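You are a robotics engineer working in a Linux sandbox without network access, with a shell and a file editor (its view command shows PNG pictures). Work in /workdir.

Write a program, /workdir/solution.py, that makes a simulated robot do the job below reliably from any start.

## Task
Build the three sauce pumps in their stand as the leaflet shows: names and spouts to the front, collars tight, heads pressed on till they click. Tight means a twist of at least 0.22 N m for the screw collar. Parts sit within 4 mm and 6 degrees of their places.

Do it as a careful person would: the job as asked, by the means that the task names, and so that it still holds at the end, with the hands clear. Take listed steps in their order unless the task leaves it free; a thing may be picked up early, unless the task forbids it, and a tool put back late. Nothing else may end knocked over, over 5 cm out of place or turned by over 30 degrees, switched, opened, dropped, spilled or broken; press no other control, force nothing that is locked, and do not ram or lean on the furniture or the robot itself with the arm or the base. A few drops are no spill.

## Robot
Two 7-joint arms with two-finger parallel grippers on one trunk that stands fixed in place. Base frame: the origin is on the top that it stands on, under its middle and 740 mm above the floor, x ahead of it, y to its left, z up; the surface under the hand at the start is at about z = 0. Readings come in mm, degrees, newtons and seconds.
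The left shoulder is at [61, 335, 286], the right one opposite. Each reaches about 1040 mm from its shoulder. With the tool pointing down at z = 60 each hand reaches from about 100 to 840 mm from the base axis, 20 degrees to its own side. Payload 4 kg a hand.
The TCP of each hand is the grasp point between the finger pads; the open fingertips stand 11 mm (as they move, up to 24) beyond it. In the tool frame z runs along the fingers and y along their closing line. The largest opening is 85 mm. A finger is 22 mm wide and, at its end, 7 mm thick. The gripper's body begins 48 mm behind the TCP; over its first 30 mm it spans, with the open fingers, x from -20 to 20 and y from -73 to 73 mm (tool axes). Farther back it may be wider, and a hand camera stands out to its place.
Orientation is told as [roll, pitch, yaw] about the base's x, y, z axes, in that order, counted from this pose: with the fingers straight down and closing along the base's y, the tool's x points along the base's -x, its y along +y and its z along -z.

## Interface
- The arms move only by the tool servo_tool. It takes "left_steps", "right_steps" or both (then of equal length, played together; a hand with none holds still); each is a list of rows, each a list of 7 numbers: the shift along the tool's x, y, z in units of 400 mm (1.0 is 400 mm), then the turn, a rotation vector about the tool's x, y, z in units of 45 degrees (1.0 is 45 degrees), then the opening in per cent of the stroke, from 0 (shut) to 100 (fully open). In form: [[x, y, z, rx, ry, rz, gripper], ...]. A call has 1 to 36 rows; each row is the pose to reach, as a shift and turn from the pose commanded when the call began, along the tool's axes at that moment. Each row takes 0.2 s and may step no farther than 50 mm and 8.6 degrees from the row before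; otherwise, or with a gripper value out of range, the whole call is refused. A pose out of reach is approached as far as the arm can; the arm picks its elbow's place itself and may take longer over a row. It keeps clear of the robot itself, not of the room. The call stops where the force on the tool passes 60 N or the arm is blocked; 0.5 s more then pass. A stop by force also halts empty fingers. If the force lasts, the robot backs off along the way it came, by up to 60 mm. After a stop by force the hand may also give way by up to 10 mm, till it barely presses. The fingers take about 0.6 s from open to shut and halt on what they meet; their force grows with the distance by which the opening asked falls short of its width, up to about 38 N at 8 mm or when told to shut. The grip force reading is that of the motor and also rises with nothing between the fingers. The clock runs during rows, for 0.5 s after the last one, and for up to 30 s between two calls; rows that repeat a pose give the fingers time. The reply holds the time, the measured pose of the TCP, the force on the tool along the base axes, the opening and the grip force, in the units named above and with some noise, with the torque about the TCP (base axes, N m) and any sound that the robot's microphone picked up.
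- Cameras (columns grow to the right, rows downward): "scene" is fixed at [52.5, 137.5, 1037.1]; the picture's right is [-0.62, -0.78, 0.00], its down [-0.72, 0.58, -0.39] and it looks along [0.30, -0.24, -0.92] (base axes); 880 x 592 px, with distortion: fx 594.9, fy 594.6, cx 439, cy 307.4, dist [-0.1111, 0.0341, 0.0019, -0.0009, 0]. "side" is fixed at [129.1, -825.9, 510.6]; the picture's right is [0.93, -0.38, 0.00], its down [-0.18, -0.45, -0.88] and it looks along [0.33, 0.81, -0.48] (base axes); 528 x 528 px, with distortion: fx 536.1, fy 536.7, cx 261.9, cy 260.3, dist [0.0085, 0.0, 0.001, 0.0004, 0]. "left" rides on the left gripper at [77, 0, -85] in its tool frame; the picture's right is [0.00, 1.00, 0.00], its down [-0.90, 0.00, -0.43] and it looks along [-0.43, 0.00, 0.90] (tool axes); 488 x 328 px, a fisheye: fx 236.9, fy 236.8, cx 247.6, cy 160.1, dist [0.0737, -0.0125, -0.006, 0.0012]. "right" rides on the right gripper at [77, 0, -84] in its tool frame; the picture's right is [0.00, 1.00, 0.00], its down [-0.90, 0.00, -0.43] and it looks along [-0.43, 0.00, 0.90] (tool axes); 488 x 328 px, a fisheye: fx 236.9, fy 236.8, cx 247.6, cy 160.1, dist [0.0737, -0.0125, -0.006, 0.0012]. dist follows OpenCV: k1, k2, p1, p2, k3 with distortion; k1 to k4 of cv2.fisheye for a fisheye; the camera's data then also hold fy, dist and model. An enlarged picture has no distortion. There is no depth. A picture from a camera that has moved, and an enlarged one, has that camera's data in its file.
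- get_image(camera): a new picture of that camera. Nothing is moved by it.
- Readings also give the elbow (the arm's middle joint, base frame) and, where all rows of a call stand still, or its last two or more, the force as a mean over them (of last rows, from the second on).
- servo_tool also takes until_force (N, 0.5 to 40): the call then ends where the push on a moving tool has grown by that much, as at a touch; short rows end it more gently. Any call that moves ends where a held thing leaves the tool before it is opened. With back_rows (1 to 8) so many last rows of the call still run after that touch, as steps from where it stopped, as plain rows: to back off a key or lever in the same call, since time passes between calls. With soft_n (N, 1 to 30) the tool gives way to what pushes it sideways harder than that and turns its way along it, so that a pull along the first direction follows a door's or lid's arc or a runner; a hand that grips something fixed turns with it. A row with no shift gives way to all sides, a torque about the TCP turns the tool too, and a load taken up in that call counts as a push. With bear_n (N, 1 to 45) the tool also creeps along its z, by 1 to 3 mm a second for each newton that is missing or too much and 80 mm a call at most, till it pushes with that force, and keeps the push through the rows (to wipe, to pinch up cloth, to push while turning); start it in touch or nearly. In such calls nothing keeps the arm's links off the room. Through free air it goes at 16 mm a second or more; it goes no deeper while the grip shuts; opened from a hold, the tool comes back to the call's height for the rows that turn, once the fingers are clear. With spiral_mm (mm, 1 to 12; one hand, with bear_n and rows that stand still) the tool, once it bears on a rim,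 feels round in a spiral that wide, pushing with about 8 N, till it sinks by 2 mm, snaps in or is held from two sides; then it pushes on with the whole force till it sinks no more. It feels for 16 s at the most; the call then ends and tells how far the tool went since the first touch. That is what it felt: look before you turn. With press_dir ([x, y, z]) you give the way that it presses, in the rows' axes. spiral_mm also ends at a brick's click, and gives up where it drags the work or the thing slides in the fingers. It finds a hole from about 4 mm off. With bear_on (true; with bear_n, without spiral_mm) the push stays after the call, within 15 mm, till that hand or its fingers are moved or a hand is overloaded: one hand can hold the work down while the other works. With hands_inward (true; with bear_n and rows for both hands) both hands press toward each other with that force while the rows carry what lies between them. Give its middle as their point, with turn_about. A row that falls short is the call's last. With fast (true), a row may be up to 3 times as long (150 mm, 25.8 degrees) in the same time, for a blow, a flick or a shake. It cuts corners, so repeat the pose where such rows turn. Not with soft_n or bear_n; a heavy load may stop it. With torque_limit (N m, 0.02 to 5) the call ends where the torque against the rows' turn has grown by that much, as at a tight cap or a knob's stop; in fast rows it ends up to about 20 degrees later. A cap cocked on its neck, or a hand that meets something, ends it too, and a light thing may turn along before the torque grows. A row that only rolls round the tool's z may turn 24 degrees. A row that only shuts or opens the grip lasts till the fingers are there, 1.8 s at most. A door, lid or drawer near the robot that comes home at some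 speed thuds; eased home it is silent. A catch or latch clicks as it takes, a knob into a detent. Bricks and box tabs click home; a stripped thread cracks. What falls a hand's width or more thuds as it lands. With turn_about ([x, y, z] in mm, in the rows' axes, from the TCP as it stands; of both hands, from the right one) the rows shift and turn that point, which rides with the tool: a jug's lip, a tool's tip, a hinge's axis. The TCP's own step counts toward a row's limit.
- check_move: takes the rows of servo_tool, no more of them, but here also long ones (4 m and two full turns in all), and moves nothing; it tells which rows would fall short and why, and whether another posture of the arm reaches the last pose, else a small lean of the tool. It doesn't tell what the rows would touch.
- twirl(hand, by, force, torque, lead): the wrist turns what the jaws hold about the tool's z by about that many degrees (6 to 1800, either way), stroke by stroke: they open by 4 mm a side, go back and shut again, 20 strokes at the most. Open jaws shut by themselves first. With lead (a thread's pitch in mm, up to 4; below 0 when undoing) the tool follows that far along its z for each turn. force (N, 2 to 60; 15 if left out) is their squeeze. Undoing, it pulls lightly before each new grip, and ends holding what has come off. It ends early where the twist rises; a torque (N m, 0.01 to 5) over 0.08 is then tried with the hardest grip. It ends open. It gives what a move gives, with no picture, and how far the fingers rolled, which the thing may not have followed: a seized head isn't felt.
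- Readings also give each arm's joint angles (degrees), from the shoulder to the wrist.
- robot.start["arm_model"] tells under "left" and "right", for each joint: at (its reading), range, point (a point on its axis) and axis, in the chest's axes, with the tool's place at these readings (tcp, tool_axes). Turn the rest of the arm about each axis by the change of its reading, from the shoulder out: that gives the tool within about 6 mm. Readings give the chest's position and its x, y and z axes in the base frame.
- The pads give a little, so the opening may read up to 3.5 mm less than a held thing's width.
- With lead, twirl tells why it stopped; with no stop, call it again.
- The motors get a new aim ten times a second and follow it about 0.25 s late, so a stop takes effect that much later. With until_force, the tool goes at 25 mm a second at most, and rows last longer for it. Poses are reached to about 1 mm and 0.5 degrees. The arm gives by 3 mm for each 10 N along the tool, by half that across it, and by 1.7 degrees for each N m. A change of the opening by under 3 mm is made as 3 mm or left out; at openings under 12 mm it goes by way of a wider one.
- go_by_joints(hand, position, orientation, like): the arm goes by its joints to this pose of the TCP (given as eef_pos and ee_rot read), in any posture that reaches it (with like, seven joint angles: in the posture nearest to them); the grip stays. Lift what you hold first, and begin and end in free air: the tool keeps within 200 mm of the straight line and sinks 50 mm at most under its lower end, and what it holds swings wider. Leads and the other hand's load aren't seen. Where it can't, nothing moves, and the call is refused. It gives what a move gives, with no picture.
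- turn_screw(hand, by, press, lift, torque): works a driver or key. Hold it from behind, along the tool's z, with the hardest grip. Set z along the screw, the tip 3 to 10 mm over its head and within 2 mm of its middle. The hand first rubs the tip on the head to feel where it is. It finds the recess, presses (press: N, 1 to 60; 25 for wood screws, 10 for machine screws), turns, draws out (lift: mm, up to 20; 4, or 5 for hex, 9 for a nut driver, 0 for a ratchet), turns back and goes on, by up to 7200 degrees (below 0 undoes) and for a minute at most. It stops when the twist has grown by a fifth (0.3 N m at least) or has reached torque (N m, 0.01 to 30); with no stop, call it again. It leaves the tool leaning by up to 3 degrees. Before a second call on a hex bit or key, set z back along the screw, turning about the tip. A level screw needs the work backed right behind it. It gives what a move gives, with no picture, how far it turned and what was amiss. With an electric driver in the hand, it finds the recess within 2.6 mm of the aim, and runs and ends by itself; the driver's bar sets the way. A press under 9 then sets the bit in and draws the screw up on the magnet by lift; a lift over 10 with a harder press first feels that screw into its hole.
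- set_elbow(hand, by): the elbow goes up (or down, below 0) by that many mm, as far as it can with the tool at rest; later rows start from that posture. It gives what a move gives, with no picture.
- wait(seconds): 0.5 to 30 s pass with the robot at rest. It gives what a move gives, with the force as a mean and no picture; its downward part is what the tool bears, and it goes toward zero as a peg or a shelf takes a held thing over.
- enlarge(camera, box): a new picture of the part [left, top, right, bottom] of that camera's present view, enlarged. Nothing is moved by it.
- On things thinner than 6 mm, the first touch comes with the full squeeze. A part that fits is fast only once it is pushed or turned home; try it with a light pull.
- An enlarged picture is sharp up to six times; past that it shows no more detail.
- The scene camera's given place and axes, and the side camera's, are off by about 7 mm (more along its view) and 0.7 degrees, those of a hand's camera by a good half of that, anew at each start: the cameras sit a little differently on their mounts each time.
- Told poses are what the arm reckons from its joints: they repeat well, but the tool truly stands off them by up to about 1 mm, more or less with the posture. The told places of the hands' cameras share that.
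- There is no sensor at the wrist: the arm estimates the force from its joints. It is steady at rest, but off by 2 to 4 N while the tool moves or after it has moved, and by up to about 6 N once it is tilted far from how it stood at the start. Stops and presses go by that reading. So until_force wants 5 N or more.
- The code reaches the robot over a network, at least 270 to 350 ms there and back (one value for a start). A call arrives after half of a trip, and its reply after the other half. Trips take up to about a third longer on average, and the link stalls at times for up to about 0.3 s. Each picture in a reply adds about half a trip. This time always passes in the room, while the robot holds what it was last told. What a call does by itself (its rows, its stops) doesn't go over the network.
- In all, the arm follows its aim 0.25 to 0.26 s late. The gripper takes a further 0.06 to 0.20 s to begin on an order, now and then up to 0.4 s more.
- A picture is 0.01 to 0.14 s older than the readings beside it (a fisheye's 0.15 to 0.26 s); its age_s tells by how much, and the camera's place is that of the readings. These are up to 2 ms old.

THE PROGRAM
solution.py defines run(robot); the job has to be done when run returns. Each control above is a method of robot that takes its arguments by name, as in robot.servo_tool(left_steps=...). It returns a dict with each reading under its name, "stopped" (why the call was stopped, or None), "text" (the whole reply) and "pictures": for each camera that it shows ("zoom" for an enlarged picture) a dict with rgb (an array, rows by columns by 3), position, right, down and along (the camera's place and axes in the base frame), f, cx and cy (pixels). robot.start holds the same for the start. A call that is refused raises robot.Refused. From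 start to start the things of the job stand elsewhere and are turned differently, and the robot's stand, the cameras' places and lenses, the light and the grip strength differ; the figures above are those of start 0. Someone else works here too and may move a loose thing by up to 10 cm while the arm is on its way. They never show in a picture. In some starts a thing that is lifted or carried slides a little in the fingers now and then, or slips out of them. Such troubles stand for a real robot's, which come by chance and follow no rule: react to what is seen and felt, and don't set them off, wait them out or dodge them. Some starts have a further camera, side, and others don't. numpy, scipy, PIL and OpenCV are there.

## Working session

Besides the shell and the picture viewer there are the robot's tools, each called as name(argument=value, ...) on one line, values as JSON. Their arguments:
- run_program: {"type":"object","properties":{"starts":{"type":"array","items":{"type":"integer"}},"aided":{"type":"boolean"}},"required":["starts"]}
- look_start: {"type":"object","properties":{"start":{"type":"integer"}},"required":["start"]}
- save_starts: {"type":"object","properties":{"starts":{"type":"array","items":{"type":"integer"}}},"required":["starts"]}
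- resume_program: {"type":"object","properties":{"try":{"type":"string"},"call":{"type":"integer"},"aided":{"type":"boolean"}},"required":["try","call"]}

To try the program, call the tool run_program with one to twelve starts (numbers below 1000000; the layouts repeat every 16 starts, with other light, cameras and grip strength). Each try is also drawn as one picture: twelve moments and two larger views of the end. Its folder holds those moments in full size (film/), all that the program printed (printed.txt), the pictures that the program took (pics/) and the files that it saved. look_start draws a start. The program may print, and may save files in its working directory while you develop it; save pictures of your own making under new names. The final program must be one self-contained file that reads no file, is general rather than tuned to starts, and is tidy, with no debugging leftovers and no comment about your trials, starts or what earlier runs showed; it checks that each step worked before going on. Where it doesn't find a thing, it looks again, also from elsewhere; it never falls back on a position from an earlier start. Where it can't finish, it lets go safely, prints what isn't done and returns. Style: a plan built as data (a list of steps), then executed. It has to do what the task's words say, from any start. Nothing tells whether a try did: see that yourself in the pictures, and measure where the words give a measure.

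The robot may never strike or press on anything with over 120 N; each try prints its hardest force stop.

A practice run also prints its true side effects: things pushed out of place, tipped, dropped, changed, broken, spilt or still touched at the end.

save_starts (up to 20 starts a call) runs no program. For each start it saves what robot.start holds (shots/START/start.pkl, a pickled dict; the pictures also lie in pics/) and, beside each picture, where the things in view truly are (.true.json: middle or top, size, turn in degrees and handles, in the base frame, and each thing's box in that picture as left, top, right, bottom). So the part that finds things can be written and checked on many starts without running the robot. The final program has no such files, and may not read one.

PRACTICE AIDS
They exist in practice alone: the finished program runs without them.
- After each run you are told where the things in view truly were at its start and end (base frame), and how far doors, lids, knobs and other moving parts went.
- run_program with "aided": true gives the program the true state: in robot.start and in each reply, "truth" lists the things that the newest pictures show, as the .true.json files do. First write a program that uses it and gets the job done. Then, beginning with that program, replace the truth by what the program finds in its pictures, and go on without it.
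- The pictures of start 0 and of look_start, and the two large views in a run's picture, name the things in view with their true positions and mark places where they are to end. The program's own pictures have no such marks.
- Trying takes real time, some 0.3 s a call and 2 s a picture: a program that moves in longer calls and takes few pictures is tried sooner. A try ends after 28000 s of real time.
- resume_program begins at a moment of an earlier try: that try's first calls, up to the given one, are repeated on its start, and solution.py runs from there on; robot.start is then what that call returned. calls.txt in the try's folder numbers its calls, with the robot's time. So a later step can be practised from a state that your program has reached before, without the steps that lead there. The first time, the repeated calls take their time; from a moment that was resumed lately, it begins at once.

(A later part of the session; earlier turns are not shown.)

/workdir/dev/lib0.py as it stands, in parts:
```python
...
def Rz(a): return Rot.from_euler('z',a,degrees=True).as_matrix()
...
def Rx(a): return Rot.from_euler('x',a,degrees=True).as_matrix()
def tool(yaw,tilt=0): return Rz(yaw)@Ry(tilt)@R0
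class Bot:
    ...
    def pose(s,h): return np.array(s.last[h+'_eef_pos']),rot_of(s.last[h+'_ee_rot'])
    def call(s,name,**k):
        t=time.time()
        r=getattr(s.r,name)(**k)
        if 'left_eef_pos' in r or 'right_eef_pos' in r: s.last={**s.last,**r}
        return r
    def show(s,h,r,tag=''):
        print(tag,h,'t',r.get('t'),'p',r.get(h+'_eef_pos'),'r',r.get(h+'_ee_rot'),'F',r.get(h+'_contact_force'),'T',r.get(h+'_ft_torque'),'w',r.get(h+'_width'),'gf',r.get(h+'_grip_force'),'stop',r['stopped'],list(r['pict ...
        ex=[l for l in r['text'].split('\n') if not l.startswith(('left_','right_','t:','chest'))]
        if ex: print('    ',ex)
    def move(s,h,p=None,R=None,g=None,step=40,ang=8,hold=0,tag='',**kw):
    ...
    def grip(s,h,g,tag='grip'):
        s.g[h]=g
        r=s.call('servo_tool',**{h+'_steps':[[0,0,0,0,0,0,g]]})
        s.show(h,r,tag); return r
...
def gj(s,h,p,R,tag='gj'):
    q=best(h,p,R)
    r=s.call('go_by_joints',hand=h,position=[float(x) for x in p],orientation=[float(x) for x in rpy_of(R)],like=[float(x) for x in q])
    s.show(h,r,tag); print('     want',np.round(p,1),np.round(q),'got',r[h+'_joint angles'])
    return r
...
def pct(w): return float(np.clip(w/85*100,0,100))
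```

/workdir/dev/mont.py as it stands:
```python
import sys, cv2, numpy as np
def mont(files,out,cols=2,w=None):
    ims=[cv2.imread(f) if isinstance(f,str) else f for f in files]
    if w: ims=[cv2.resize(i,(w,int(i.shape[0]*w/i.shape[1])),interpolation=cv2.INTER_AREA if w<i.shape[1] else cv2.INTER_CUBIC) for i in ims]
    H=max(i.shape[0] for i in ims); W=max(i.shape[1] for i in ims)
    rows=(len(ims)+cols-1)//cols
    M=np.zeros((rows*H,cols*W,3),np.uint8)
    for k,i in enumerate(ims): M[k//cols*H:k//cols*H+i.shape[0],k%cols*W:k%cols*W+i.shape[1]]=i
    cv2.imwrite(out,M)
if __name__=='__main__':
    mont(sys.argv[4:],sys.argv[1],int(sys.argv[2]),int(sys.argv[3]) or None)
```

View /workdir/runs/005_start2/film.png

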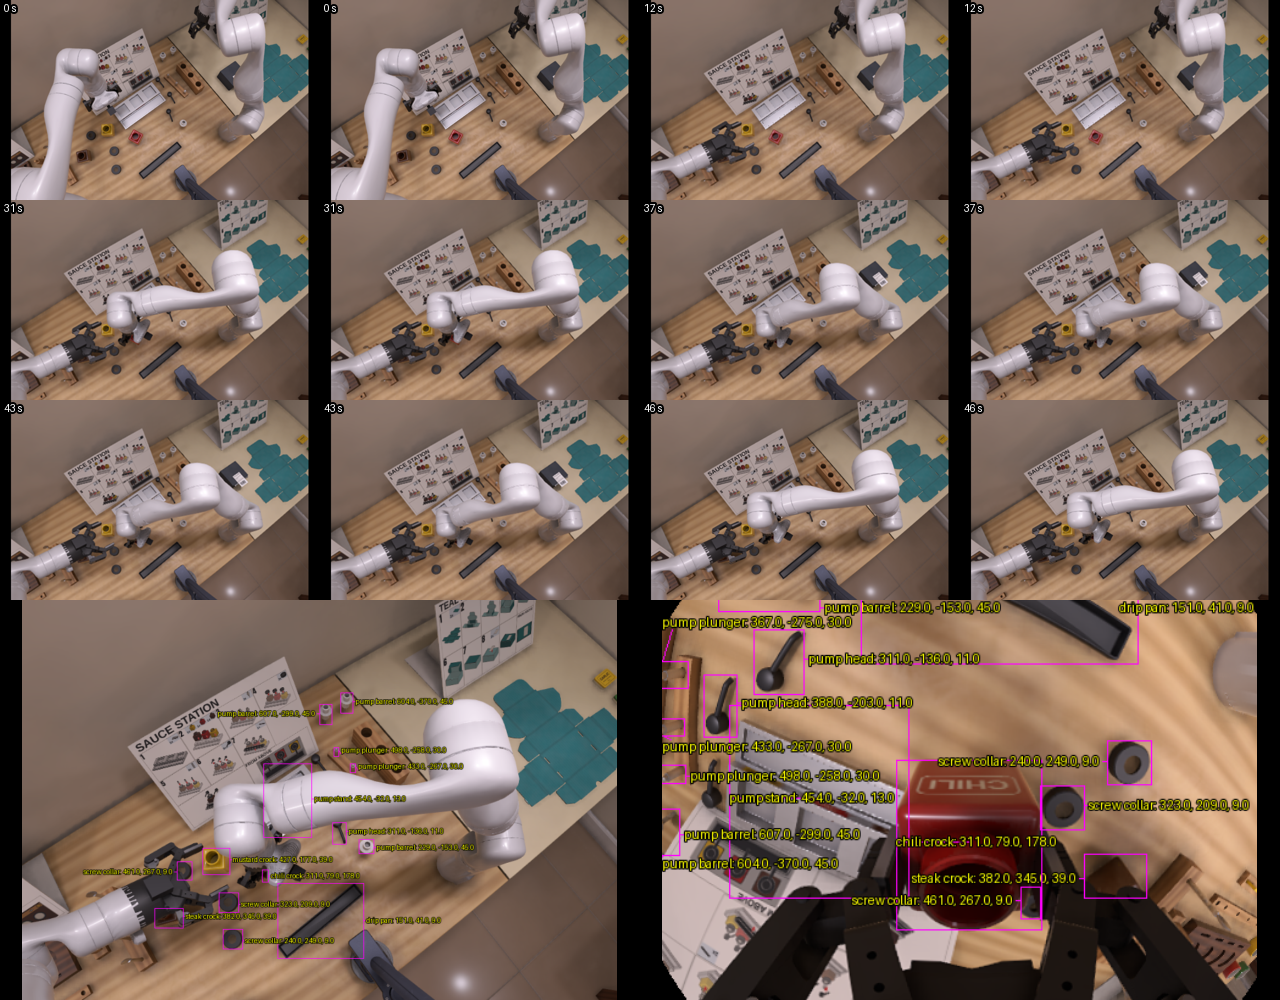

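```bash
cd /workdir; cat > dev/e2.py <<'EOF'
def run(robot):
    b=Bot(robot); H='right'; b.g[H]=0
    b.move('left',[330,230,330])
    def shot(half=50,c=(247,160)):
        r=robot.enlarge(camera='left',box=[c[0]-half,c[1]-half,c[0]+half,c[1]+half])
    def present(off,half):
        b.move(H,[330,40,297+off],tool(90)); shot(half)
        R=tool(90,-45); b.move(H,np.array([330,40,297])-R[:,2]*off,R); shot(half)
        R=tool(90,-75); b.move(H,np.array([330,40,297])-R[:,2]*off,R); shot(half)
        b.move(H,[330,0,297+off],tool(90))
    def own():
        robot.enlarge(camera=H,box=[147,90,347,290])
    def fine(p,R):
        for i in range(4):
            b.move(H,p,R,tag='fine')
            if np.linalg.norm(b.pose(H)[0]-p)<0.35: break
    S=np.array([454,-32,0.]); f=Rz(-88-90)@np.array([1,0,0]); P=S-27*f
    for d in [[0.4,0,0]]*6+[[-0.4,0,0]]*6+[[0,0.4,0]]*6+[[0,-0.4,0]]*6:
        p,R=b.pose(H); b.move(H,p+d,tag='small '+str(d))
    b.gj(H,[330,0,250],tool(90))
    present(25,50)
    b.gj(H,[P[0],P[1],200],tool(2))
    b.move(H,[P[0],P[1],100],hold=1); own()
    fine([P[0],P[1],95],tool(2))
    b.move(H,[P[0],P[1],55],until_force=8,tag='crock down')
    b.grip(H,pct(68)); b.move(H,[P[0],P[1],200])
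    robot.enlarge(camera=H,box=[197,110,297,210])
    # barrel
    b.grip(H,pct(50))
    b.gj(H,[229,-153,200],tool(90))
    b.move(H,[229,-153,110],hold=1);fine([229,-153,97],tool(90)); own()
    b.grip(H,0); b.move(H,[229,-153,200]); own()
    present(50,50)
    b.move(H,[P[0],P[1],230],tool(90))
    fine([P[0],P[1],200],tool(90)); own()
    b.move(H,[P[0],P[1],100],until_force=8,tag='barrel down')
    b.grip(H,pct(40)); b.move(H,[P[0],P[1],220])
    robot.enlarge(camera=H,box=[197,110,297,210])
    # collar
    b.grip(H,pct(70))
    b.move(H,[323,0,220],tool(90))
    b.move('left',[330,450,400],tool(-90,0))
    b.move(H,[323,209,200],tool(90))
    b.move(H,[323,209,40],hold=1);fine([323,209,24],tool(90)); own()
    b.grip(H,0); b.move(H,[323,209,200]); own()
    b.move(H,[330,0,290],tool(90))
    b.gj('left',[330,230,330],tool(-90,-64.5))
    present(15,30)
    b.move(H,[P[0],P[1],200],tool(90))
    fine([P[0],P[1],135],tool(90)); own()
    b.move(H,[P[0],P[1],80],until_force=8,tag='collar down')
    r=b.call('twirl',hand=H,by=900,force=20,torque=0.3,lead=3); b.show(H,r,'twirl'); print(r['text'])
    b.g[H]=pct(60)
    b.move(H,[P[0],P[1],220])
    r=robot.enlarge(camera=H,box=[197,110,297,210])
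EOF
sed -i "s/if not l.startswith(('left_','right_','t:','chest'))/if not l.startswith(('left_','right_','t:','chest')) and 'joints allow' not in l/" dev/lib0.py
cat dev/lib0.py dev/e2.py > solution.py
```

```text
(no output)
```

resume_program(try="005_start2", call=14, aided=true)

```text
start 2: the program ran to its end; ended at 285 s after 98 calls; force stops 0; side effects: none; picture: runs/006_start2/film.png
truly, at the start (base frame, mm): pump stand middle [454.0, -32.0, 13.0], turned -88.0 degrees; steak crock middle [382.0, 345.0, 39.0], turned 70.0 degrees; pump barrel middle [229.0, -153.0, 45.0], turned 167.0 degrees; pump plunger middle [367.0, -275.0, 30.0], turned -83.0 degrees; chili crock middle [313.0, 79.0, 39.0], turned -63.0 degrees; pump barrel middle [607.0, -299.0, 45.0], turned 168.0 degrees; pump plunger middle [433.0, -267.0, 30.0], turned -83.0 degrees; mustard crock middle [427.0, 177.0, 39.0], turned 149.0 degrees; pump barrel middle [604.0, -370.0, 45.0], turned -39.0 degrees; pump plunger middle [498.0, -258.0, 30.0], turned -83.0 degrees; drip pan middle [151.0, 41.0, 9.0], turned 94.0 degrees; screw collar middle [461.0, 267.0, 9.0], turned 96.0 degrees; pump head middle [311.0, -136.0, 11.0], turned -106.0 degrees; screw collar middle [323.0, 209.0, 9.0], turned 33.0 degrees; pump head middle [388.0, -203.0, 11.0], turned -97.0 degrees; screw collar middle [240.0, 249.0, 9.0], turned -84.0 degrees
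truly, at the end (base frame, mm): pump stand middle [454.0, -32.0, 13.0], turned -88.0 degrees; steak crock middle [382.0, 345.0, 39.0], turned 70.0 degrees; pump barrel middle [480.0, -31.0, 63.0], turned 167.0 degrees; pump plunger middle [367.0, -275.0, 30.0], turned -83.0 degrees; chili crock middle [480.0, -31.0, 47.0], turned -87.0 degrees; pump barrel middle [607.0, -299.0, 45.0], turned 168.0 degrees; pump plunger middle [433.0, -267.0, 30.0], turned -83.0 degrees; mustard crock middle [427.0, 177.0, 39.0], turned 149.0 degrees; pump barrel middle [604.0, -370.0, 45.0], turned -39.0 degrees; pump plunger middle [498.0, -258.0, 30.0], turned -83.0 degrees; drip pan middle [151.0, 41.0, 9.0], turned 94.0 degrees; screw collar middle [461.0, 267.0, 9.0], turned 96.0 degrees; pump head middle [311.0, -136.0, 11.0], turned -106.0 degrees; screw collar middle [480.0, -31.0, 84.0], turned -157.0 degrees; pump head middle [388.0, -203.0, 11.0], turned -97.0 degrees; screw collar middle [240.0, 249.0, 9.0], turned -84.0 degrees
0.9, 312.1] r [-0.1, -0.1, 90.2] F [-1.1, -1.0, 0.0] T [0.03, -0.33, 0.09] w 46.0 gf 50.1 stop None []
 right t 219.9 p [481.3, -31.0, 199.2] r [0.1, -0.3, 90.3] F [-0.6, -0.3, 0.7] T [-0.02, -0.29, 0.14] w 46.0 gf 50.1 stop None []
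fine right t 221.2 p [480.4, -31.9, 135.2] r [-0.2, 0.2, 89.7] F [1.2, -0.1, 0.1] T [-0.09, -0.04, 0.02] w 46.0 gf 49.7 stop None []
fine right t 222.3 p [480.6, -30.7, 135.2] r [-0.2, 0.2, 89.7] F [0.5, 0.2, -0.6] T [-0.14, -0.05, 0.05] w 46.0 gf 49.5 stop None []
fine right t 223.4 p [481.3, -31.3, 134.2] r [0.3, 0.0, 90.2] F [1.5, -0.3, -1.1] T [-0.02, 0.19, 0.15] w 46.0 gf 49.7 stop None []
fine right t 224.5 p [481.4, -31.2, 135.5] r [0.2, -0.1, 90.2] F [1.5, -0.3, -0.6] T [0.0, 0.16, 0.14] w 46.0 gf 49.9 stop None []
collar down right t 227.8 p [480.5, -30.9, 103.9] r [0.3, 0.0, 90.2] F [-0.1, -1.5, 1.0] T [-0.03, -0.18, 0.35] w 46.0 gf 49.8 stop stopped in row 2 (right hand): the force on the tool changed by as much as was asked; the commanded pose now lies on the row's line, as far along as the tool got []
     ["stopped in row 2 (right hand): the force on the tool changed by as much as was asked; the commanded pose now lies on the row's line, as far along as the tool got"]
twirl right t 282.1 p [479.3, -30.7, 99.6] r [-0.6, -0.1, 137.1] F [-0.1, -1.5, -1.1] T [0.25, -0.36, 0.24] w 68.6 gf 0.0 stop the twist at the wrist rose to the torque asked for []
     ['fingers rolled: 531.0', 'strokes: 5', 'stopped: the twist at the wrist rose to the torque asked for']
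t: 282.1
left_eef_pos: [329.8, 230.6, 329.9]
left_ee_rot: [0.3, -64.3, -90.4]
left_contact_force: [-1.8, -2.3, 2.0]
left_mean force: [-1.79, -2.3, 2.05]
left_ft_torque: [0.75, -0.06, 0.21]
left_width: 85.0
left_grip_force: 0.0
left_joint angles: [-32.8, 14.9, 1.3, 121.7, -48.5, 92.0, -34.4]
left_elbow: [148.0, 393.0, 692.1]
right_eef_pos: [479.3, -30.7, 99.6]
right_ee_rot: [-0.6, -0.1, 137.1]
right_contact_force: [-0.1, -1.5, -1.1]
right_mean force: [-0.04, -1.39, -1.08]
right_ft_torque: [0.25, -0.36, 0.24]
right_width: 68.6
right_grip_force: 0.0
right_joint angles: [42.5, 40.0, 11.9, 90.0, -10.2, 50.6, -69.8]
right_elbow: [264.1, -150.9, 607.1]
chest position: [0.1, -0.0, 285.9]
chest axes: [[1.0, 0.0, 0.0], [0.0, 1.0, 0.0], [0.0, 0.0, 1.0]]
fingers rolled: 531.0
strokes: 5
stopped: the twist at the wrist rose to the torque asked for
 right t 284.0 p [480.7, -31.7, 220.7] r [-0.6, -0.1, 137.1] F [-0.7, -0.6, -0.3] T [-0.04, -0.31, 0.18] w 60.1 gf 0.2 stop None []
```

```bash
cd /workdir; cut -c1-200 runs/006_start2/printed.txt | grep -E "^small|down|grip" | cut -c1-150; python3 dev/mont.py v/a.png 5 380 runs/006_start2/pics/*zoom.png
```

```text
small [0.4, 0, 0] right t 47.4 p [312.3, 79.0, 200.3] r [-0.1, 0.2, 26.8] F [0.1, 0.9, -1.3] T [-0.15, -0.19, 0.22] w 56.2 gf 50.1 stop None []
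small [0.4, 0, 0] right t 48.5 p [313.8, 79.0, 200.4] r [-0.1, 0.2, 26.8] F [0.2, 0.1, -1.5] T [-0.04, -0.19, 0.15] w 56.2 gf 49.2 stop None []
small [0.4, 0, 0] right t 49.7 p [313.7, 79.0, 200.3] r [-0.1, 0.2, 26.8] F [0.2, 0.0, -1.4] T [-0.02, -0.2, 0.15] w 56.2 gf 49.9 stop None []
small [0.4, 0, 0] right t 50.8 p [314.6, 78.5, 200.1] r [-0.1, 0.2, 26.8] F [-0.2, 0.2, -1.8] T [-0.06, -0.23, 0.13] w 56.2 gf 49.6 stop None []
small [0.4, 0, 0] right t 51.9 p [314.5, 78.6, 200.0] r [-0.1, 0.2, 26.8] F [-0.2, 0.2, -1.8] T [-0.07, -0.25, 0.13] w 56.2 gf 49.3 stop None []
small [0.4, 0, 0] right t 53.0 p [314.5, 78.6, 200.0] r [-0.1, 0.2, 26.8] F [-0.2, 0.2, -1.9] T [-0.06, -0.24, 0.14] w 56.2 gf 49.7 stop None []
small [-0.4, 0, 0] right t 54.0 p [314.5, 78.6, 200.0] r [-0.1, 0.2, 26.8] F [-0.2, 0.2, -1.9] T [-0.07, -0.23, 0.14] w 56.2 gf 49.9 stop None []
small [-0.4, 0, 0] right t 55.2 p [314.5, 78.6, 200.0] r [-0.1, 0.2, 26.8] F [-0.3, 0.2, -1.8] T [-0.06, -0.24, 0.14] w 56.2 gf 49.6 stop None []
small [-0.4, 0, 0] right t 56.3 p [313.6, 79.2, 200.4] r [-0.1, 0.2, 26.8] F [-0.3, -0.3, -1.4] T [-0.02, -0.27, 0.14] w 56.2 gf 49.7 stop None []
small [-0.4, 0, 0] right t 57.4 p [313.8, 79.2, 200.5] r [-0.1, 0.2, 26.8] F [-0.3, -0.4, -1.4] T [-0.02, -0.28, 0.13] w 56.2 gf 50.1 stop None []
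small [-0.4, 0, 0] right t 58.5 p [313.4, 78.3, 200.0] r [-0.1, 0.2, 26.8] F [0.1, -1.2, -0.9] T [0.08, -0.23, 0.17] w 56.2 gf 49.2 stop None []
small [-0.4, 0, 0] right t 59.6 p [312.2, 79.0, 200.6] r [-0.1, 0.2, 26.8] F [-0.4, -1.4, -1.0] T [0.12, -0.3, 0.18] w 56.2 gf 49.3 stop None []
small [0, 0.4, 0] right t 60.8 p [312.3, 79.0, 200.6] r [-0.1, 0.2, 26.8] F [-0.3, -1.4, -1.1] T [0.12, -0.29, 0.18] w 56.2 gf 49.2 stop None []
small [0, 0.4, 0] right t 61.8 p [313.1, 80.0, 199.8] r [-0.1, 0.2, 26.8] F [0.8, -0.8, -1.4] T [0.04, -0.14, 0.15] w 56.2 gf 49.4 stop None []
small [0, 0.4, 0] right t 62.9 p [313.0, 80.0, 199.8] r [-0.1, 0.2, 26.8] F [0.8, -0.7, -1.4] T [0.02, -0.14, 0.15] w 56.2 gf 49.3 stop None []
small [0, 0.4, 0] right t 64.0 p [311.9, 80.4, 200.4] r [-0.1, 0.2, 26.8] F [0.6, -0.8, -1.7] T [0.01, -0.13, 0.14] w 56.2 gf 49.3 stop None []
small [0, 0.4, 0] right t 65.2 p [312.9, 81.3, 200.0] r [-0.1, 0.2, 26.8] F [1.1, -0.7, -2.0] T [-0.04, -0.02, 0.11] w 56.2 gf 49.4 stop None []
small [0, 0.4, 0] right t 66.3 p [312.8, 81.3, 200.1] r [-0.1, 0.2, 26.8] F [1.1, -0.7, -2.0] T [-0.03, -0.02, 0.11] w 56.2 gf 49.0 stop None []
small [0, -0.4, 0] right t 67.4 p [312.8, 81.3, 200.0] r [-0.1, 0.2, 26.8] F [1.2, -0.7, -2.1] T [-0.04, 0.0, 0.11] w 56.2 gf 49.5 stop None []
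small [0, -0.4, 0] right t 68.6 p [312.8, 81.3, 200.0] r [-0.1, 0.2, 26.8] F [1.1, -0.8, -2.0] T [-0.03, -0.01, 0.11] w 56.2 gf 49.8 stop None []
small [0, -0.4, 0] right t 69.8 p [312.4, 80.4, 200.5] r [-0.1, 0.2, 26.8] F [1.2, -0.3, -2.2] T [-0.11, -0.04, 0.11] w 56.2 gf 49.0 stop None []
small [0, -0.4, 0] right t 70.8 p [313.3, 79.6, 200.2] r [-0.1, 0.2, 26.8] F [1.3, -0.7, -2.4] T [-0.06, -0.04, 0.1] w 56.2 gf 49.5 stop None []
small [0, -0.4, 0] right t 72.1 p [313.2, 79.6, 200.1] r [-0.1, 0.2, 26.8] F [1.2, -0.7, -2.4] T [-0.05, -0.06, 0.08] w 56.2 gf 49.6 stop None []
small [0, -0.4, 0] right t 73.1 p [312.7, 79.1, 200.5] r [-0.1, 0.2, 26.8] F [1.2, -0.3, -1.5] T [-0.13, -0.03, 0.1] w 56.2 gf 49.3 stop None []
crock down right t 121.0 p [480.9, -30.2, 69.7] r [-0.1, 0.1, 1.9] F [-0.2, 0.1, 1.1] T [0.09, -0.23, 0.16] w 56.2 gf 50.0 stop stopped in row 2 (righ
grip right t 122.3 p [481.0, -30.2, 69.6] r [-0.1, 0.1, 1.8] F [0.3, -0.1, 0.8] T [0.13, -0.22, 0.17] w 67.9 gf 0.1 stop None []
grip right t 126.1 p [480.5, -31.9, 199.8] r [-0.1, 0.1, 1.9] F [0.2, -0.3, -0.3] T [0.17, -0.12, 0.28] w 49.9 gf 0.1 stop None []
grip right t 146.3 p [228.9, -153.6, 96.9] r [-0.3, 0.0, 90.4] F [0.3, -0.4, 0.8] T [-0.13, -0.24, 0.14] w 19.1 gf 49.3 stop None []
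barrel down right t 173.6 p [480.8, -30.9, 114.9] r [-0.2, 0.4, 89.7] F [0.0, -2.5, 1.4] T [0.25, -0.11, 0.12] w 19.1 gf 49.7 stop stopped in row 3 (r
grip right t 174.9 p [480.8, -30.8, 114.8] r [-0.2, 0.4, 89.7] F [0.1, -2.3, 0.8] T [0.26, -0.14, 0.12] w 40.6 gf 0.1 stop None []
grip right t 179.2 p [481.4, -31.7, 218.4] r [-0.2, 0.4, 89.7] F [0.2, -0.7, 0.9] T [0.0, -0.18, 0.14] w 70.6 gf 0.0 stop None []
grip right t 196.7 p [322.9, 208.9, 23.7] r [-0.1, -0.1, 90.1] F [0.1, -0.1, -0.3] T [-0.05, -0.31, 0.14] w 46.0 gf 49.4 stop None []
collar down right t 227.8 p [480.5, -30.9, 103.9] r [0.3, 0.0, 90.2] F [-0.1, -1.5, 1.0] T [-0.03, -0.18, 0.35] w 46.0 gf 49.8 stop stopped in row 2 (
left_grip_force: 0.0
right_grip_force: 0.0
```

View /workdir/v/a.png

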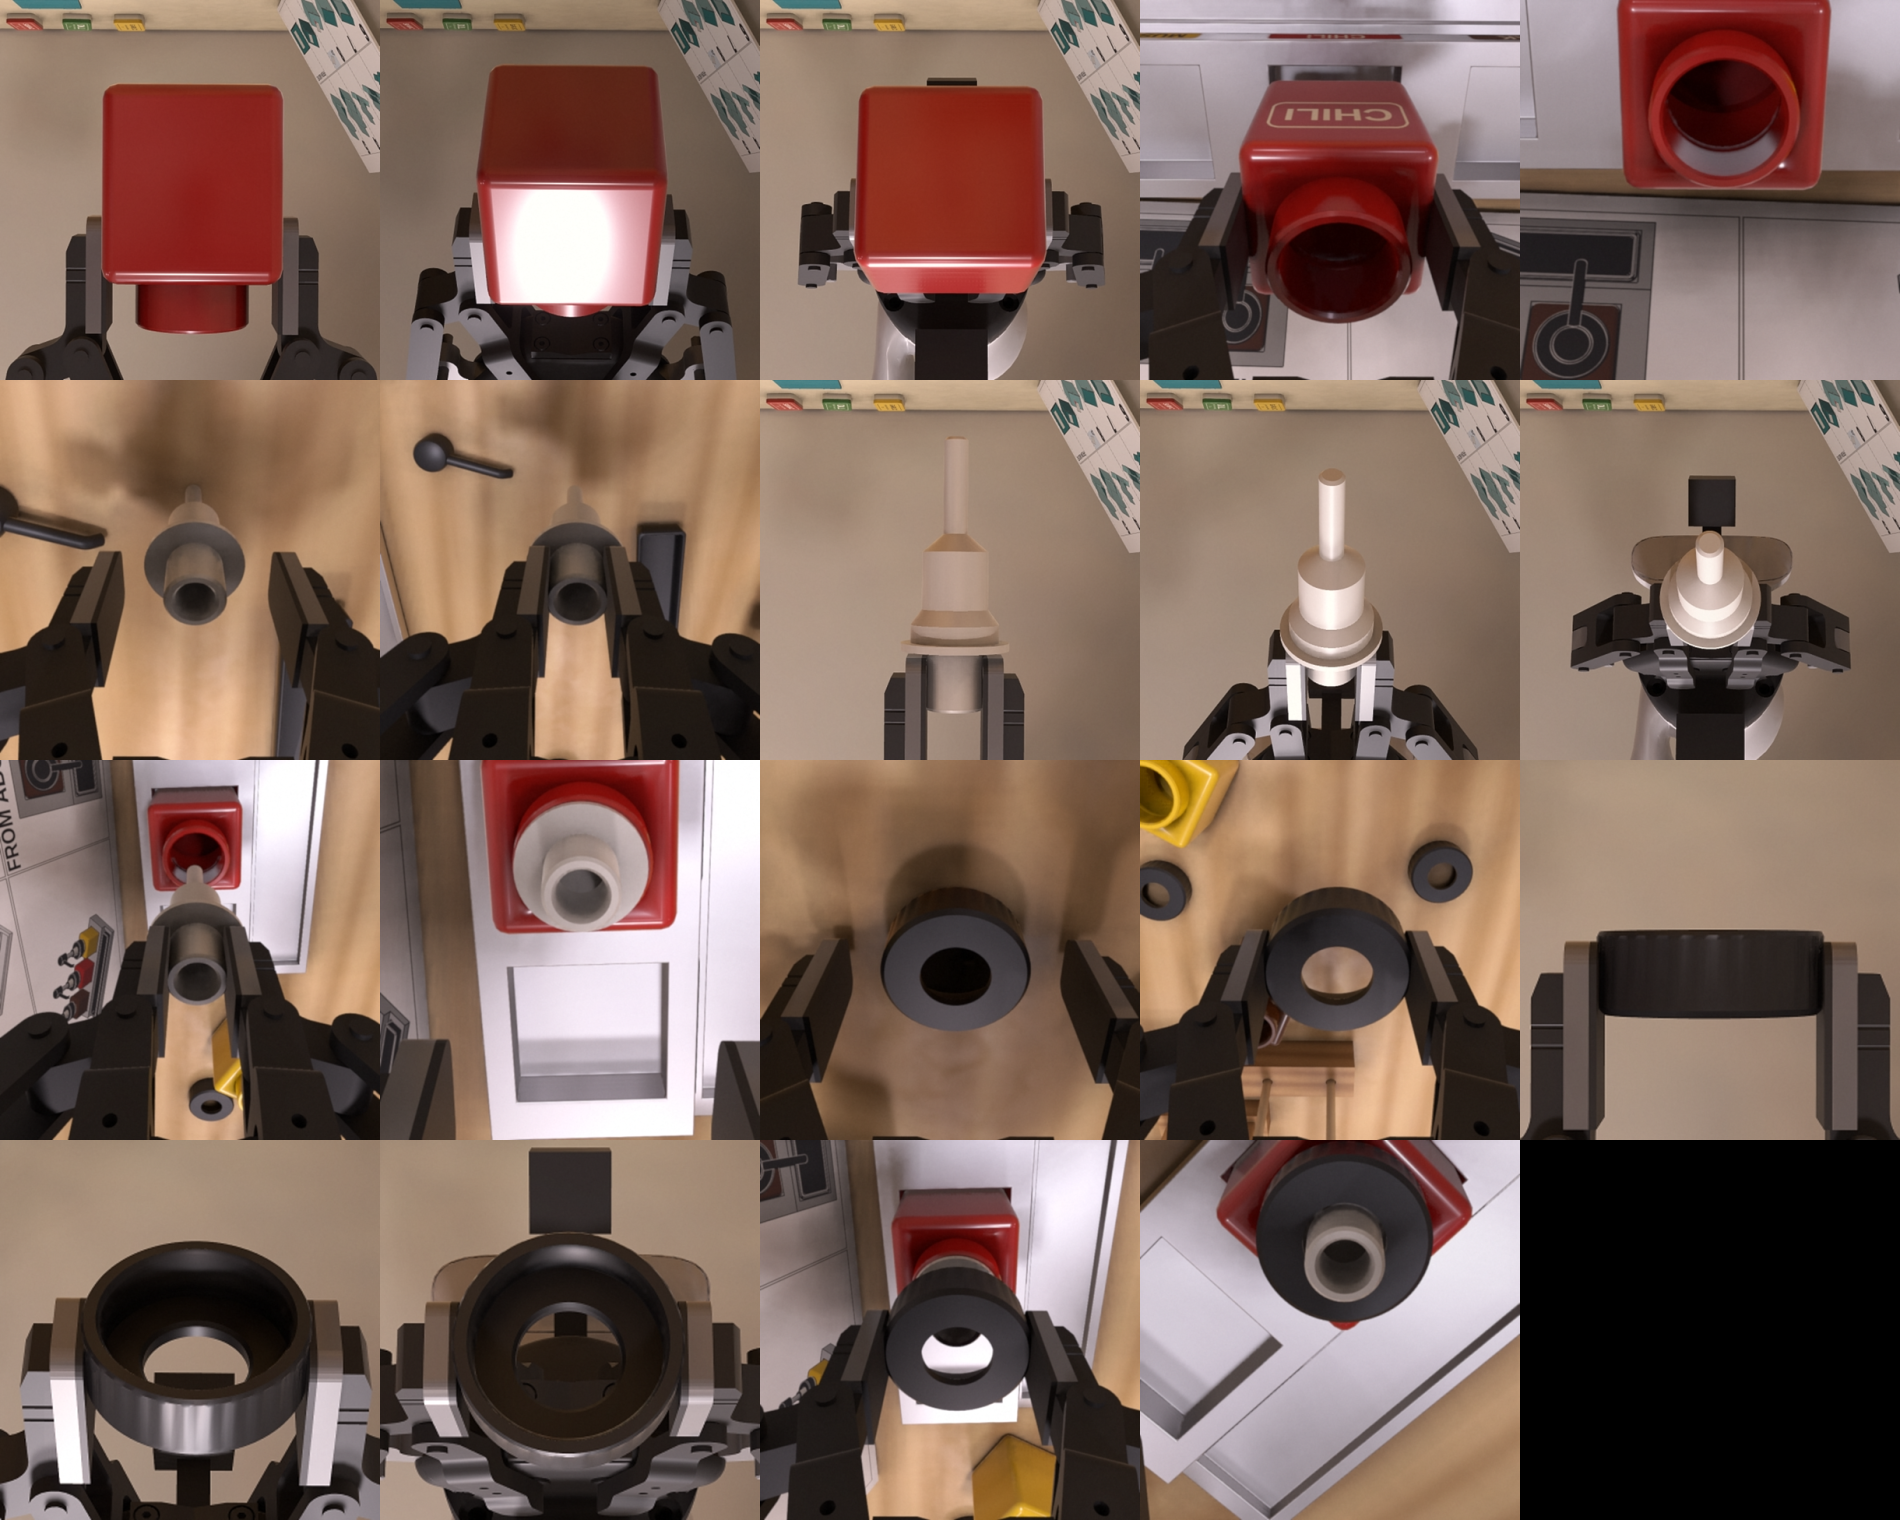

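```bash
cd /workdir; tail -3 runs/006_start2/calls.txt; cat > dev/e3.py <<'EOF'
def run(robot):
    b=Bot(robot); H='right'; b.g[H]=pct(35)
    def shot(half=50,c=(247,160)):
        r=robot.enlarge(camera='left',box=[c[0]-half,c[1]-half,c[0]+half,c[1]+half])
    def present(off,half,yaw=90):
        b.move(H,[330,40,297+off],tool(yaw)); shot(half)
        R=Rx(45)@tool(yaw); b.move(H,np.array([330,40,297])-R[:,2]*off,R); shot(half)
        R=Rx(75)@tool(yaw); b.move(H,np.array([330,40,297])-R[:,2]*off,R); shot(half)
        b.move(H,[330,0,297+off],tool(yaw))
    def own():
        return robot.enlarge(camera=H,box=[187,130,307,250])
    def fine(p,R):
        for i in range(3):
            b.move(H,p,R,tag='fine')
            if np.linalg.norm(b.pose(H)[0]-p)<0.5: break
    def tr(n):
        r=robot.get_image(camera='scene'); print([t for t in r['truth'] if n in t['name'] and t['centre'][2]>60 or n=='pan' and n in t['name']])
    P=np.array([480.5,-31,0.])
    b.move(H,[367,-275,200],tool(90)); b.move(H,[367,-275,80]); fine([367,-275,54],tool(90)); own()
    b.grip(H,0); b.move(H,[367,-275,200]); own()
    present(22,30)
    b.move(H,[P[0],P[1],230],tool(90))
    fine([P[0],P[1],170],tool(90)); own()
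    b.move(H,[P[0],P[1],110],until_force=8,tag='plunger down'); tr('plunger')
    b.move(H,bear_n=15,hold=5,tag='bear'); tr('plunger')
    b.grip(H,pct(40)); b.move(H,[P[0],P[1],220]); own(); tr('plunger')
    # head
    d=Rz(-106-90)@np.array([1,0,0]); c=np.array([311,-136,0])-24*d
    b.move(H,[c[0],c[1],200],tool(164)); b.move(H,[c[0],c[1],60]); fine([c[0],c[1],28],tool(164)); own()
    b.grip(H,0); b.move(H,[c[0],c[1],200]); own()
    present(18,45,180)
    b.move(H,[P[0],P[1],230],tool(182))
    fine([P[0],P[1],185],tool(182)); own()
    b.move(H,[P[0],P[1],130],until_force=6,tag='head down'); tr('head')
    for F in (10,15,20,25,30,35,40,45):
        r=b.move(H,bear_n=F,hold=5,tag='bear %d'%F); tr('head')
        if 'click' in r['text']: break
    b.grip(H,pct(50)); b.move(H,[P[0],P[1],240]); own(); tr('head'); tr('plunger')
    b.move(H,[330,-80,240],tool(90,0))
    robot.enlarge(camera='side',box=[0,0,528,528])
EOF
cat dev/lib0.py dev/e3.py > solution.py
```

```text
110 282.1 s twirl
111 284.0 s servo_tool
112 284.5 s enlarge
```

resume_program(try="006_start2", call=111, aided=true)

```text
start 2: the program ran to its end; ended at 388 s after 72 calls; force stops 0; side effects: none; picture: runs/007_start2/film.png
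truly, at the start (base frame, mm): pump stand middle [454.0, -32.0, 13.0], turned -88.0 degrees; steak crock middle [382.0, 345.0, 39.0], turned 70.0 degrees; pump barrel middle [229.0, -153.0, 45.0], turned 167.0 degrees; pump plunger middle [367.0, -275.0, 30.0], turned -83.0 degrees; chili crock middle [313.0, 79.0, 39.0], turned -63.0 degrees; pump barrel middle [607.0, -299.0, 45.0], turned 168.0 degrees; pump plunger middle [433.0, -267.0, 30.0], turned -83.0 degrees; mustard crock middle [427.0, 177.0, 39.0], turned 149.0 degrees; pump barrel middle [604.0, -370.0, 45.0], turned -39.0 degrees; pump plunger middle [498.0, -258.0, 30.0], turned -83.0 degrees; drip pan middle [151.0, 41.0, 9.0], turned 94.0 degrees; screw collar middle [461.0, 267.0, 9.0], turned 96.0 degrees; pump head middle [311.0, -136.0, 11.0], turned -106.0 degrees; screw collar middle [323.0, 209.0, 9.0], turned 33.0 degrees; pump head middle [388.0, -203.0, 11.0], turned -97.0 degrees; screw collar middle [240.0, 249.0, 9.0], turned -84.0 degrees
truly, at the end (base frame, mm): pump stand middle [454.0, -32.0, 13.0], turned -88.0 degrees; steak crock middle [382.0, 345.0, 39.0], turned 70.0 degrees; pump barrel middle [480.0, -30.0, 63.0], turned 166.0 degrees; pump plunger middle [479.0, -30.0, 114.0], turned -80.0 degrees; chili crock middle [480.0, -30.0, 47.0], turned -88.0 degrees; pump barrel middle [607.0, -299.0, 45.0], turned 168.0 degrees; pump plunger middle [432.0, -267.0, 30.0], turned -82.0 degrees; mustard crock middle [427.0, 177.0, 39.0], turned 149.0 degrees; pump barrel middle [604.0, -370.0, 45.0], turned -39.0 degrees; pump plunger middle [498.0, -258.0, 30.0], turned -82.0 degrees; drip pan middle [151.0, 41.0, 9.0], turned 94.0 degrees; screw collar middle [461.0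, 267.0, 9.0], turned 96.0 degrees; pump head middle [454.0, -31.0, 140.0], turned -87.0 degrees; screw collar middle [480.0, -30.0, 84.0], turned -157.0 degrees; pump head middle [388.0, -203.0, 11.0], turned -97.0 degrees; screw collar middle [240.0, 249.0, 9.0], turned -84.0 degrees
: 'pump head', 'centre': [458.0, -31.0, 149.0], 'size': [26.0, 74.0, 21.0], 'yaw': -88.0, 'tilt': 1, 'foot_top_z': [138.0, 161.0]}]
bear 20 right t 364.4 p [481.0, -30.6, 157.6] r [-0.2, 0.6, -178.3] F [-1.3, -2.5, 17.1] T [-0.08, 0.07, 0.19] w 26.1 gf 49.4 stop None []
     ['heard: snap']
[{'name': 'pump head', 'centre': [457.0, -31.0, 141.0], 'size': [26.0, 74.0, 21.0], 'yaw': -88.0, 'tilt': 1, 'foot_top_z': [130.0, 152.0]}]
bear 25 right t 367.0 p [481.2, -30.4, 157.4] r [-0.3, 0.8, -178.3] F [-2.5, -3.3, 24.8] T [-0.09, 0.12, 0.18] w 26.1 gf 50.4 stop None []
[{'name': 'pump head', 'centre': [458.0, -31.0, 141.0], 'size': [26.0, 74.0, 21.0], 'yaw': -88.0, 'tilt': 1, 'foot_top_z': [130.0, 152.0]}]
bear 30 right t 369.7 p [481.5, -30.1, 157.3] r [-0.4, 0.9, -178.3] F [-4.4, -4.0, 29.9] T [-0.14, 0.1, 0.18] w 26.1 gf 49.7 stop None []
[{'name': 'pump head', 'centre': [458.0, -30.0, 141.0], 'size': [26.0, 74.0, 21.0], 'yaw': -88.0, 'tilt': 1, 'foot_top_z': [130.0, 153.0]}]
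bear 35 right t 372.3 p [482.5, -29.9, 155.1] r [-0.5, 1.1, -178.3] F [-5.2, -4.1, 32.7] T [-0.11, -0.12, 0.18] w 26.1 gf 50.0 stop None []
[{'name': 'pump head', 'centre': [459.0, -30.0, 142.0], 'size': [26.0, 74.0, 21.0], 'yaw': -88.0, 'tilt': 2, 'foot_top_z': [130.0, 154.0]}]
bear 40 right t 375.1 p [483.8, -29.5, 148.0] r [-0.4, 1.2, -178.3] F [-3.2, -4.5, 35.5] T [-0.22, 0.13, 0.09] w 25.7 gf 49.9 stop None []
[{'name': 'pump head', 'centre': [459.0, -30.0, 142.0], 'size': [26.0, 74.0, 21.0], 'yaw': -88.0, 'tilt': 3, 'foot_top_z': [130.0, 154.0]}]
bear 45 right t 377.8 p [484.4, -29.4, 134.2] r [-0.7, 1.4, -178.3] F [-1.7, -4.5, 35.0] T [-0.02, -0.07, 0.16] w 25.7 gf 50.0 stop None []
[{'name': 'pump head', 'centre': [458.0, -30.0, 142.0], 'size': [26.0, 74.0, 21.0], 'yaw': -88.0, 'tilt': 2, 'foot_top_z': [130.0, 153.0]}]
grip right t 380.3 p [484.3, -29.3, 133.0] r [-0.5, 1.3, -178.3] F [0.0, -1.4, 1.0] T [0.26, -0.16, 0.15] w 49.9 gf 0.0 stop None []
 right t 382.6 p [479.0, -32.1, 217.9] r [0.0, 0.3, -178.3] F [-0.1, -1.0, -0.6] T [0.06, -0.22, 0.14] w 49.9 gf 0.1 stop None []
[{'name': 'pump head', 'centre': [454.0, -31.0, 140.0], 'size': [26.0, 74.0, 21.0], 'yaw': -87.0, 'tilt': 4, 'foot_top_z': [127.0, 153.0]}]
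[{'name': 'pump plunger', 'centre': [479.0, -30.0, 114.0], 'size': [12.0, 12.0, 50.0], 'yaw': -80.0, 'tilt': 4, 'foot_top_z': [88.0, 139.0]}]
 right t 387.6 p [330.5, -80.4, 240.7] r [0.1, -0.3, 90.0] F [0.8, -1.1, -1.8] T [0.1, -0.04, 0.07] w 49.9 gf 0.0 stop None []
```

```bash
cd /workdir; cut -c1-230 runs/007_start2/printed.txt | grep -v "^ right" | head -40; python3 dev/mont.py v/a.png 5 380 runs/007_start2/pics/*zoom.png; ls runs/007_start2/pics/*zoom.png runs/006_start2/pics/*zoom.png | xargs -n1 basename | tr '\n' ' '
```

```text
fine right t 289.7 p [367.4, -274.7, 53.6] r [0.1, 0.0, 90.0] F [0.6, -0.6, 1.5] T [-0.16, -0.22, 0.21] w 34.7 gf 0.1 stop None []
fine right t 290.9 p [367.4, -274.8, 54.1] r [0.0, -0.1, 90.0] F [0.5, -0.5, 1.4] T [-0.17, -0.25, 0.21] w 34.7 gf 0.2 stop None []
grip right t 293.7 p [366.8, -275.4, 55.0] r [-0.4, 0.2, 90.0] F [0.8, -0.9, 0.3] T [0.07, -0.2, 0.07] w 12.1 gf 49.6 stop None []
fine right t 312.5 p [480.8, -31.1, 170.2] r [0.0, -0.1, 90.1] F [-0.5, -1.3, -0.2] T [0.11, -0.34, 0.14] w 12.1 gf 49.7 stop None []
plunger down right t 315.3 p [480.4, -30.9, 150.9] r [0.1, -0.1, 90.1] F [-0.4, -0.7, -1.2] T [0.13, -0.16, 0.14] w 12.1 gf 49.8 stop stopped in row 1 (right hand): the force on the tool changed by as much as was asked; the comman
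     ["stopped in row 1 (right hand): the force on the tool changed by as much as was asked; the commanded pose now lies on the row's line, as far along as the tool got"]
[{'name': 'pump plunger', 'centre': [480.0, -31.0, 126.0], 'size': [12.0, 12.0, 50.0], 'yaw': -82.0, 'tilt': 0, 'foot_top_z': [101.0, 151.0]}]
bear right t 318.0 p [480.8, -30.5, 146.9] r [-0.1, -0.3, 90.2] F [-3.7, -1.8, 13.1] T [0.05, -0.11, 0.19] w 12.1 gf 49.5 stop None []
[{'name': 'pump plunger', 'centre': [481.0, -31.0, 122.0], 'size': [12.0, 12.0, 50.0], 'yaw': -82.0, 'tilt': 1, 'foot_top_z': [97.0, 147.0]}]
grip right t 320.5 p [480.6, -30.6, 146.9] r [0.0, -0.3, 90.2] F [-0.7, -0.2, -0.2] T [0.13, -0.26, 0.17] w 40.6 gf 0.0 stop None []
[{'name': 'pump plunger', 'centre': [481.0, -31.0, 122.0], 'size': [12.0, 12.0, 50.0], 'yaw': -82.0, 'tilt': 1, 'foot_top_z': [97.0, 147.0]}]
fine right t 329.1 p [334.6, -142.6, 28.3] r [0.3, 0.1, 164.2] F [0.7, -1.1, -0.6] T [0.04, -0.18, 0.07] w 40.6 gf 0.1 stop None []
fine right t 330.3 p [333.2, -142.8, 28.4] r [-0.2, 0.3, 163.7] F [-0.8, -1.6, -0.3] T [0.1, -0.37, 0.2] w 40.6 gf 0.1 stop None []
fine right t 331.4 p [334.0, -142.6, 27.5] r [0.1, -0.3, 164.2] F [0.6, -1.2, -0.1] T [0.04, -0.15, 0.16] w 40.6 gf 0.0 stop None []
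grip right t 333.4 p [334.2, -142.5, 27.7] r [0.1, -0.3, 164.2] F [0.6, -1.1, 0.1] T [0.04, -0.15, 0.16] w 26.1 gf 50.3 stop None []
fine right t 351.6 p [480.0, -30.9, 184.6] r [-0.2, -0.1, -177.8] F [0.2, -0.4, -0.1] T [-0.1, -0.23, 0.15] w 26.1 gf 49.9 stop None []
fine right t 352.7 p [481.6, -30.9, 184.7] r [0.4, 0.0, -177.8] F [0.0, -0.8, -0.2] T [0.0, -0.27, 0.14] w 26.1 gf 50.2 stop None []
fine right t 353.8 p [480.4, -30.7, 186.3] r [-0.2, 0.3, -178.3] F [-0.1, -1.5, 0.6] T [0.15, -0.26, 0.1] w 26.1 gf 49.6 stop None []
head down right t 356.3 p [480.2, -31.1, 172.8] r [-0.2, 0.3, -178.3] F [0.4, 0.0, -0.4] T [-0.01, -0.18, 0.26] w 26.1 gf 49.9 stop stopped in row 1 (right hand): the force on the tool changed by as much as was asked; the commande
     ["stopped in row 1 (right hand): the force on the tool changed by as much as was asked; the commanded pose now lies on the row's line, as far along as the tool got"]
[{'name': 'pump head', 'centre': [456.0, -32.0, 155.0], 'size': [26.0, 74.0, 21.0], 'yaw': -88.0, 'tilt': 1, 'foot_top_z': [144.0, 166.0]}]
bear 10 right t 359.0 p [481.7, -30.4, 171.8] r [-0.3, 0.7, -178.3] F [1.2, -0.5, 10.0] T [0.02, -0.09, 0.37] w 26.1 gf 50.3 stop None []
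[{'name': 'pump head', 'centre': [458.0, -31.0, 155.0], 'size': [26.0, 74.0, 21.0], 'yaw': -88.0, 'tilt': 1, 'foot_top_z': [143.0, 166.0]}]
bear 15 right t 361.7 p [482.3, -30.5, 168.2] r [-0.3, 0.9, -178.3] F [2.3, -0.2, 12.7] T [-0.12, 0.0, 0.43] w 26.1 gf 49.3 stop None []
[{'name': 'pump head', 'centre': [458.0, -31.0, 149.0], 'size': [26.0, 74.0, 21.0], 'yaw': -88.0, 'tilt': 1, 'foot_top_z': [138.0, 161.0]}]
bear 20 right t 364.4 p [481.0, -30.6, 157.6] r [-0.2, 0.6, -178.3] F [-1.3, -2.5, 17.1] T [-0.08, 0.07, 0.19] w 26.1 gf 49.4 stop None []
     ['heard: snap']
[{'name': 'pump head', 'centre': [457.0, -31.0, 141.0], 'size': [26.0, 74.0, 21.0], 'yaw': -88.0, 'tilt': 1, 'foot_top_z': [130.0, 152.0]}]
bear 25 right t 367.0 p [481.2, -30.4, 157.4] r [-0.3, 0.8, -178.3] F [-2.5, -3.3, 24.8] T [-0.09, 0.12, 0.18] w 26.1 gf 50.4 stop None []
[{'name': 'pump head', 'centre': [458.0, -31.0, 141.0], 'size': [26.0, 74.0, 21.0], 'yaw': -88.0, 'tilt': 1, 'foot_top_z': [130.0, 152.0]}]
bear 30 right t 369.7 p [481.5, -30.1, 157.3] r [-0.4, 0.9, -178.3] F [-4.4, -4.0, 29.9] T [-0.14, 0.1, 0.18] w 26.1 gf 49.7 stop None []
[{'name': 'pump head', 'centre': [458.0, -30.0, 141.0], 'size': [26.0, 74.0, 21.0], 'yaw': -88.0, 'tilt': 1, 'foot_top_z': [130.0, 153.0]}]
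bear 35 right t 372.3 p [482.5, -29.9, 155.1] r [-0.5, 1.1, -178.3] F [-5.2, -4.1, 32.7] T [-0.11, -0.12, 0.18] w 26.1 gf 50.0 stop None []
[{'name': 'pump head', 'centre': [459.0, -30.0, 142.0], 'size': [26.0, 74.0, 21.0], 'yaw': -88.0, 'tilt': 2, 'foot_top_z': [130.0, 154.0]}]
bear 40 right t 375.1 p [483.8, -29.5, 148.0] r [-0.4, 1.2, -178.3] F [-3.2, -4.5, 35.5] T [-0.22, 0.13, 0.09] w 25.7 gf 49.9 stop None []
[{'name': 'pump head', 'centre': [459.0, -30.0, 142.0], 'size': [26.0, 74.0, 21.0], 'yaw': -88.0, 'tilt': 3, 'foot_top_z': [130.0, 154.0]}]
bear 45 right t 377.8 p [484.4, -29.4, 134.2] r [-0.7, 1.4, -178.3] F [-1.7, -4.5, 35.0] T [-0.02, -0.07, 0.16] w 25.7 gf 50.0 stop None []
[{'name': 'pump head', 'centre': [458.0, -30.0, 142.0], 'size': [26.0, 74.0, 21.0], 'yaw': -88.0, 'tilt': 2, 'foot_top_z': [130.0, 153.0]}]
grip right t 380.3 p [484.3, -29.3, 133.0] r [-0.5, 1.3, -178.3] F [0.0, -1.4, 1.0] T [0.26, -0.16, 0.15] w 49.9 gf 0.0 stop None []
[{'name': 'pump head', 'centre': [454.0, -31.0, 140.0], 'size': [26.0, 74.0, 21.0], 'yaw': -87.0, 'tilt': 4, 'foot_top_z': [127.0, 153.0]}]
053_zoom.png 055_zoom.png 058_zoom.png 063_zoom.png 069_zoom.png 075_zoom.png 078_zoom.png 081_zoom.png 083_zoom.png 085_zoom.png 093_zoom.png 098_zoom.png 110_zoom.png 113_zoom.png 118_zoom.png 120_zoom.png 122_zoom.png 130_zoom.png 135_zoom.png 141_zoom.png 144_zoom.png 147_zoom.png 149_zoom.png 151_zoom.png 155_zoom.png 163_zoom.png 170_zoom.png 173_zoom.png 175_zoom.png 178_zoom.png 180_zoom.png 186_zoom.png 207_zoom.png 211_zoom.png 
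```

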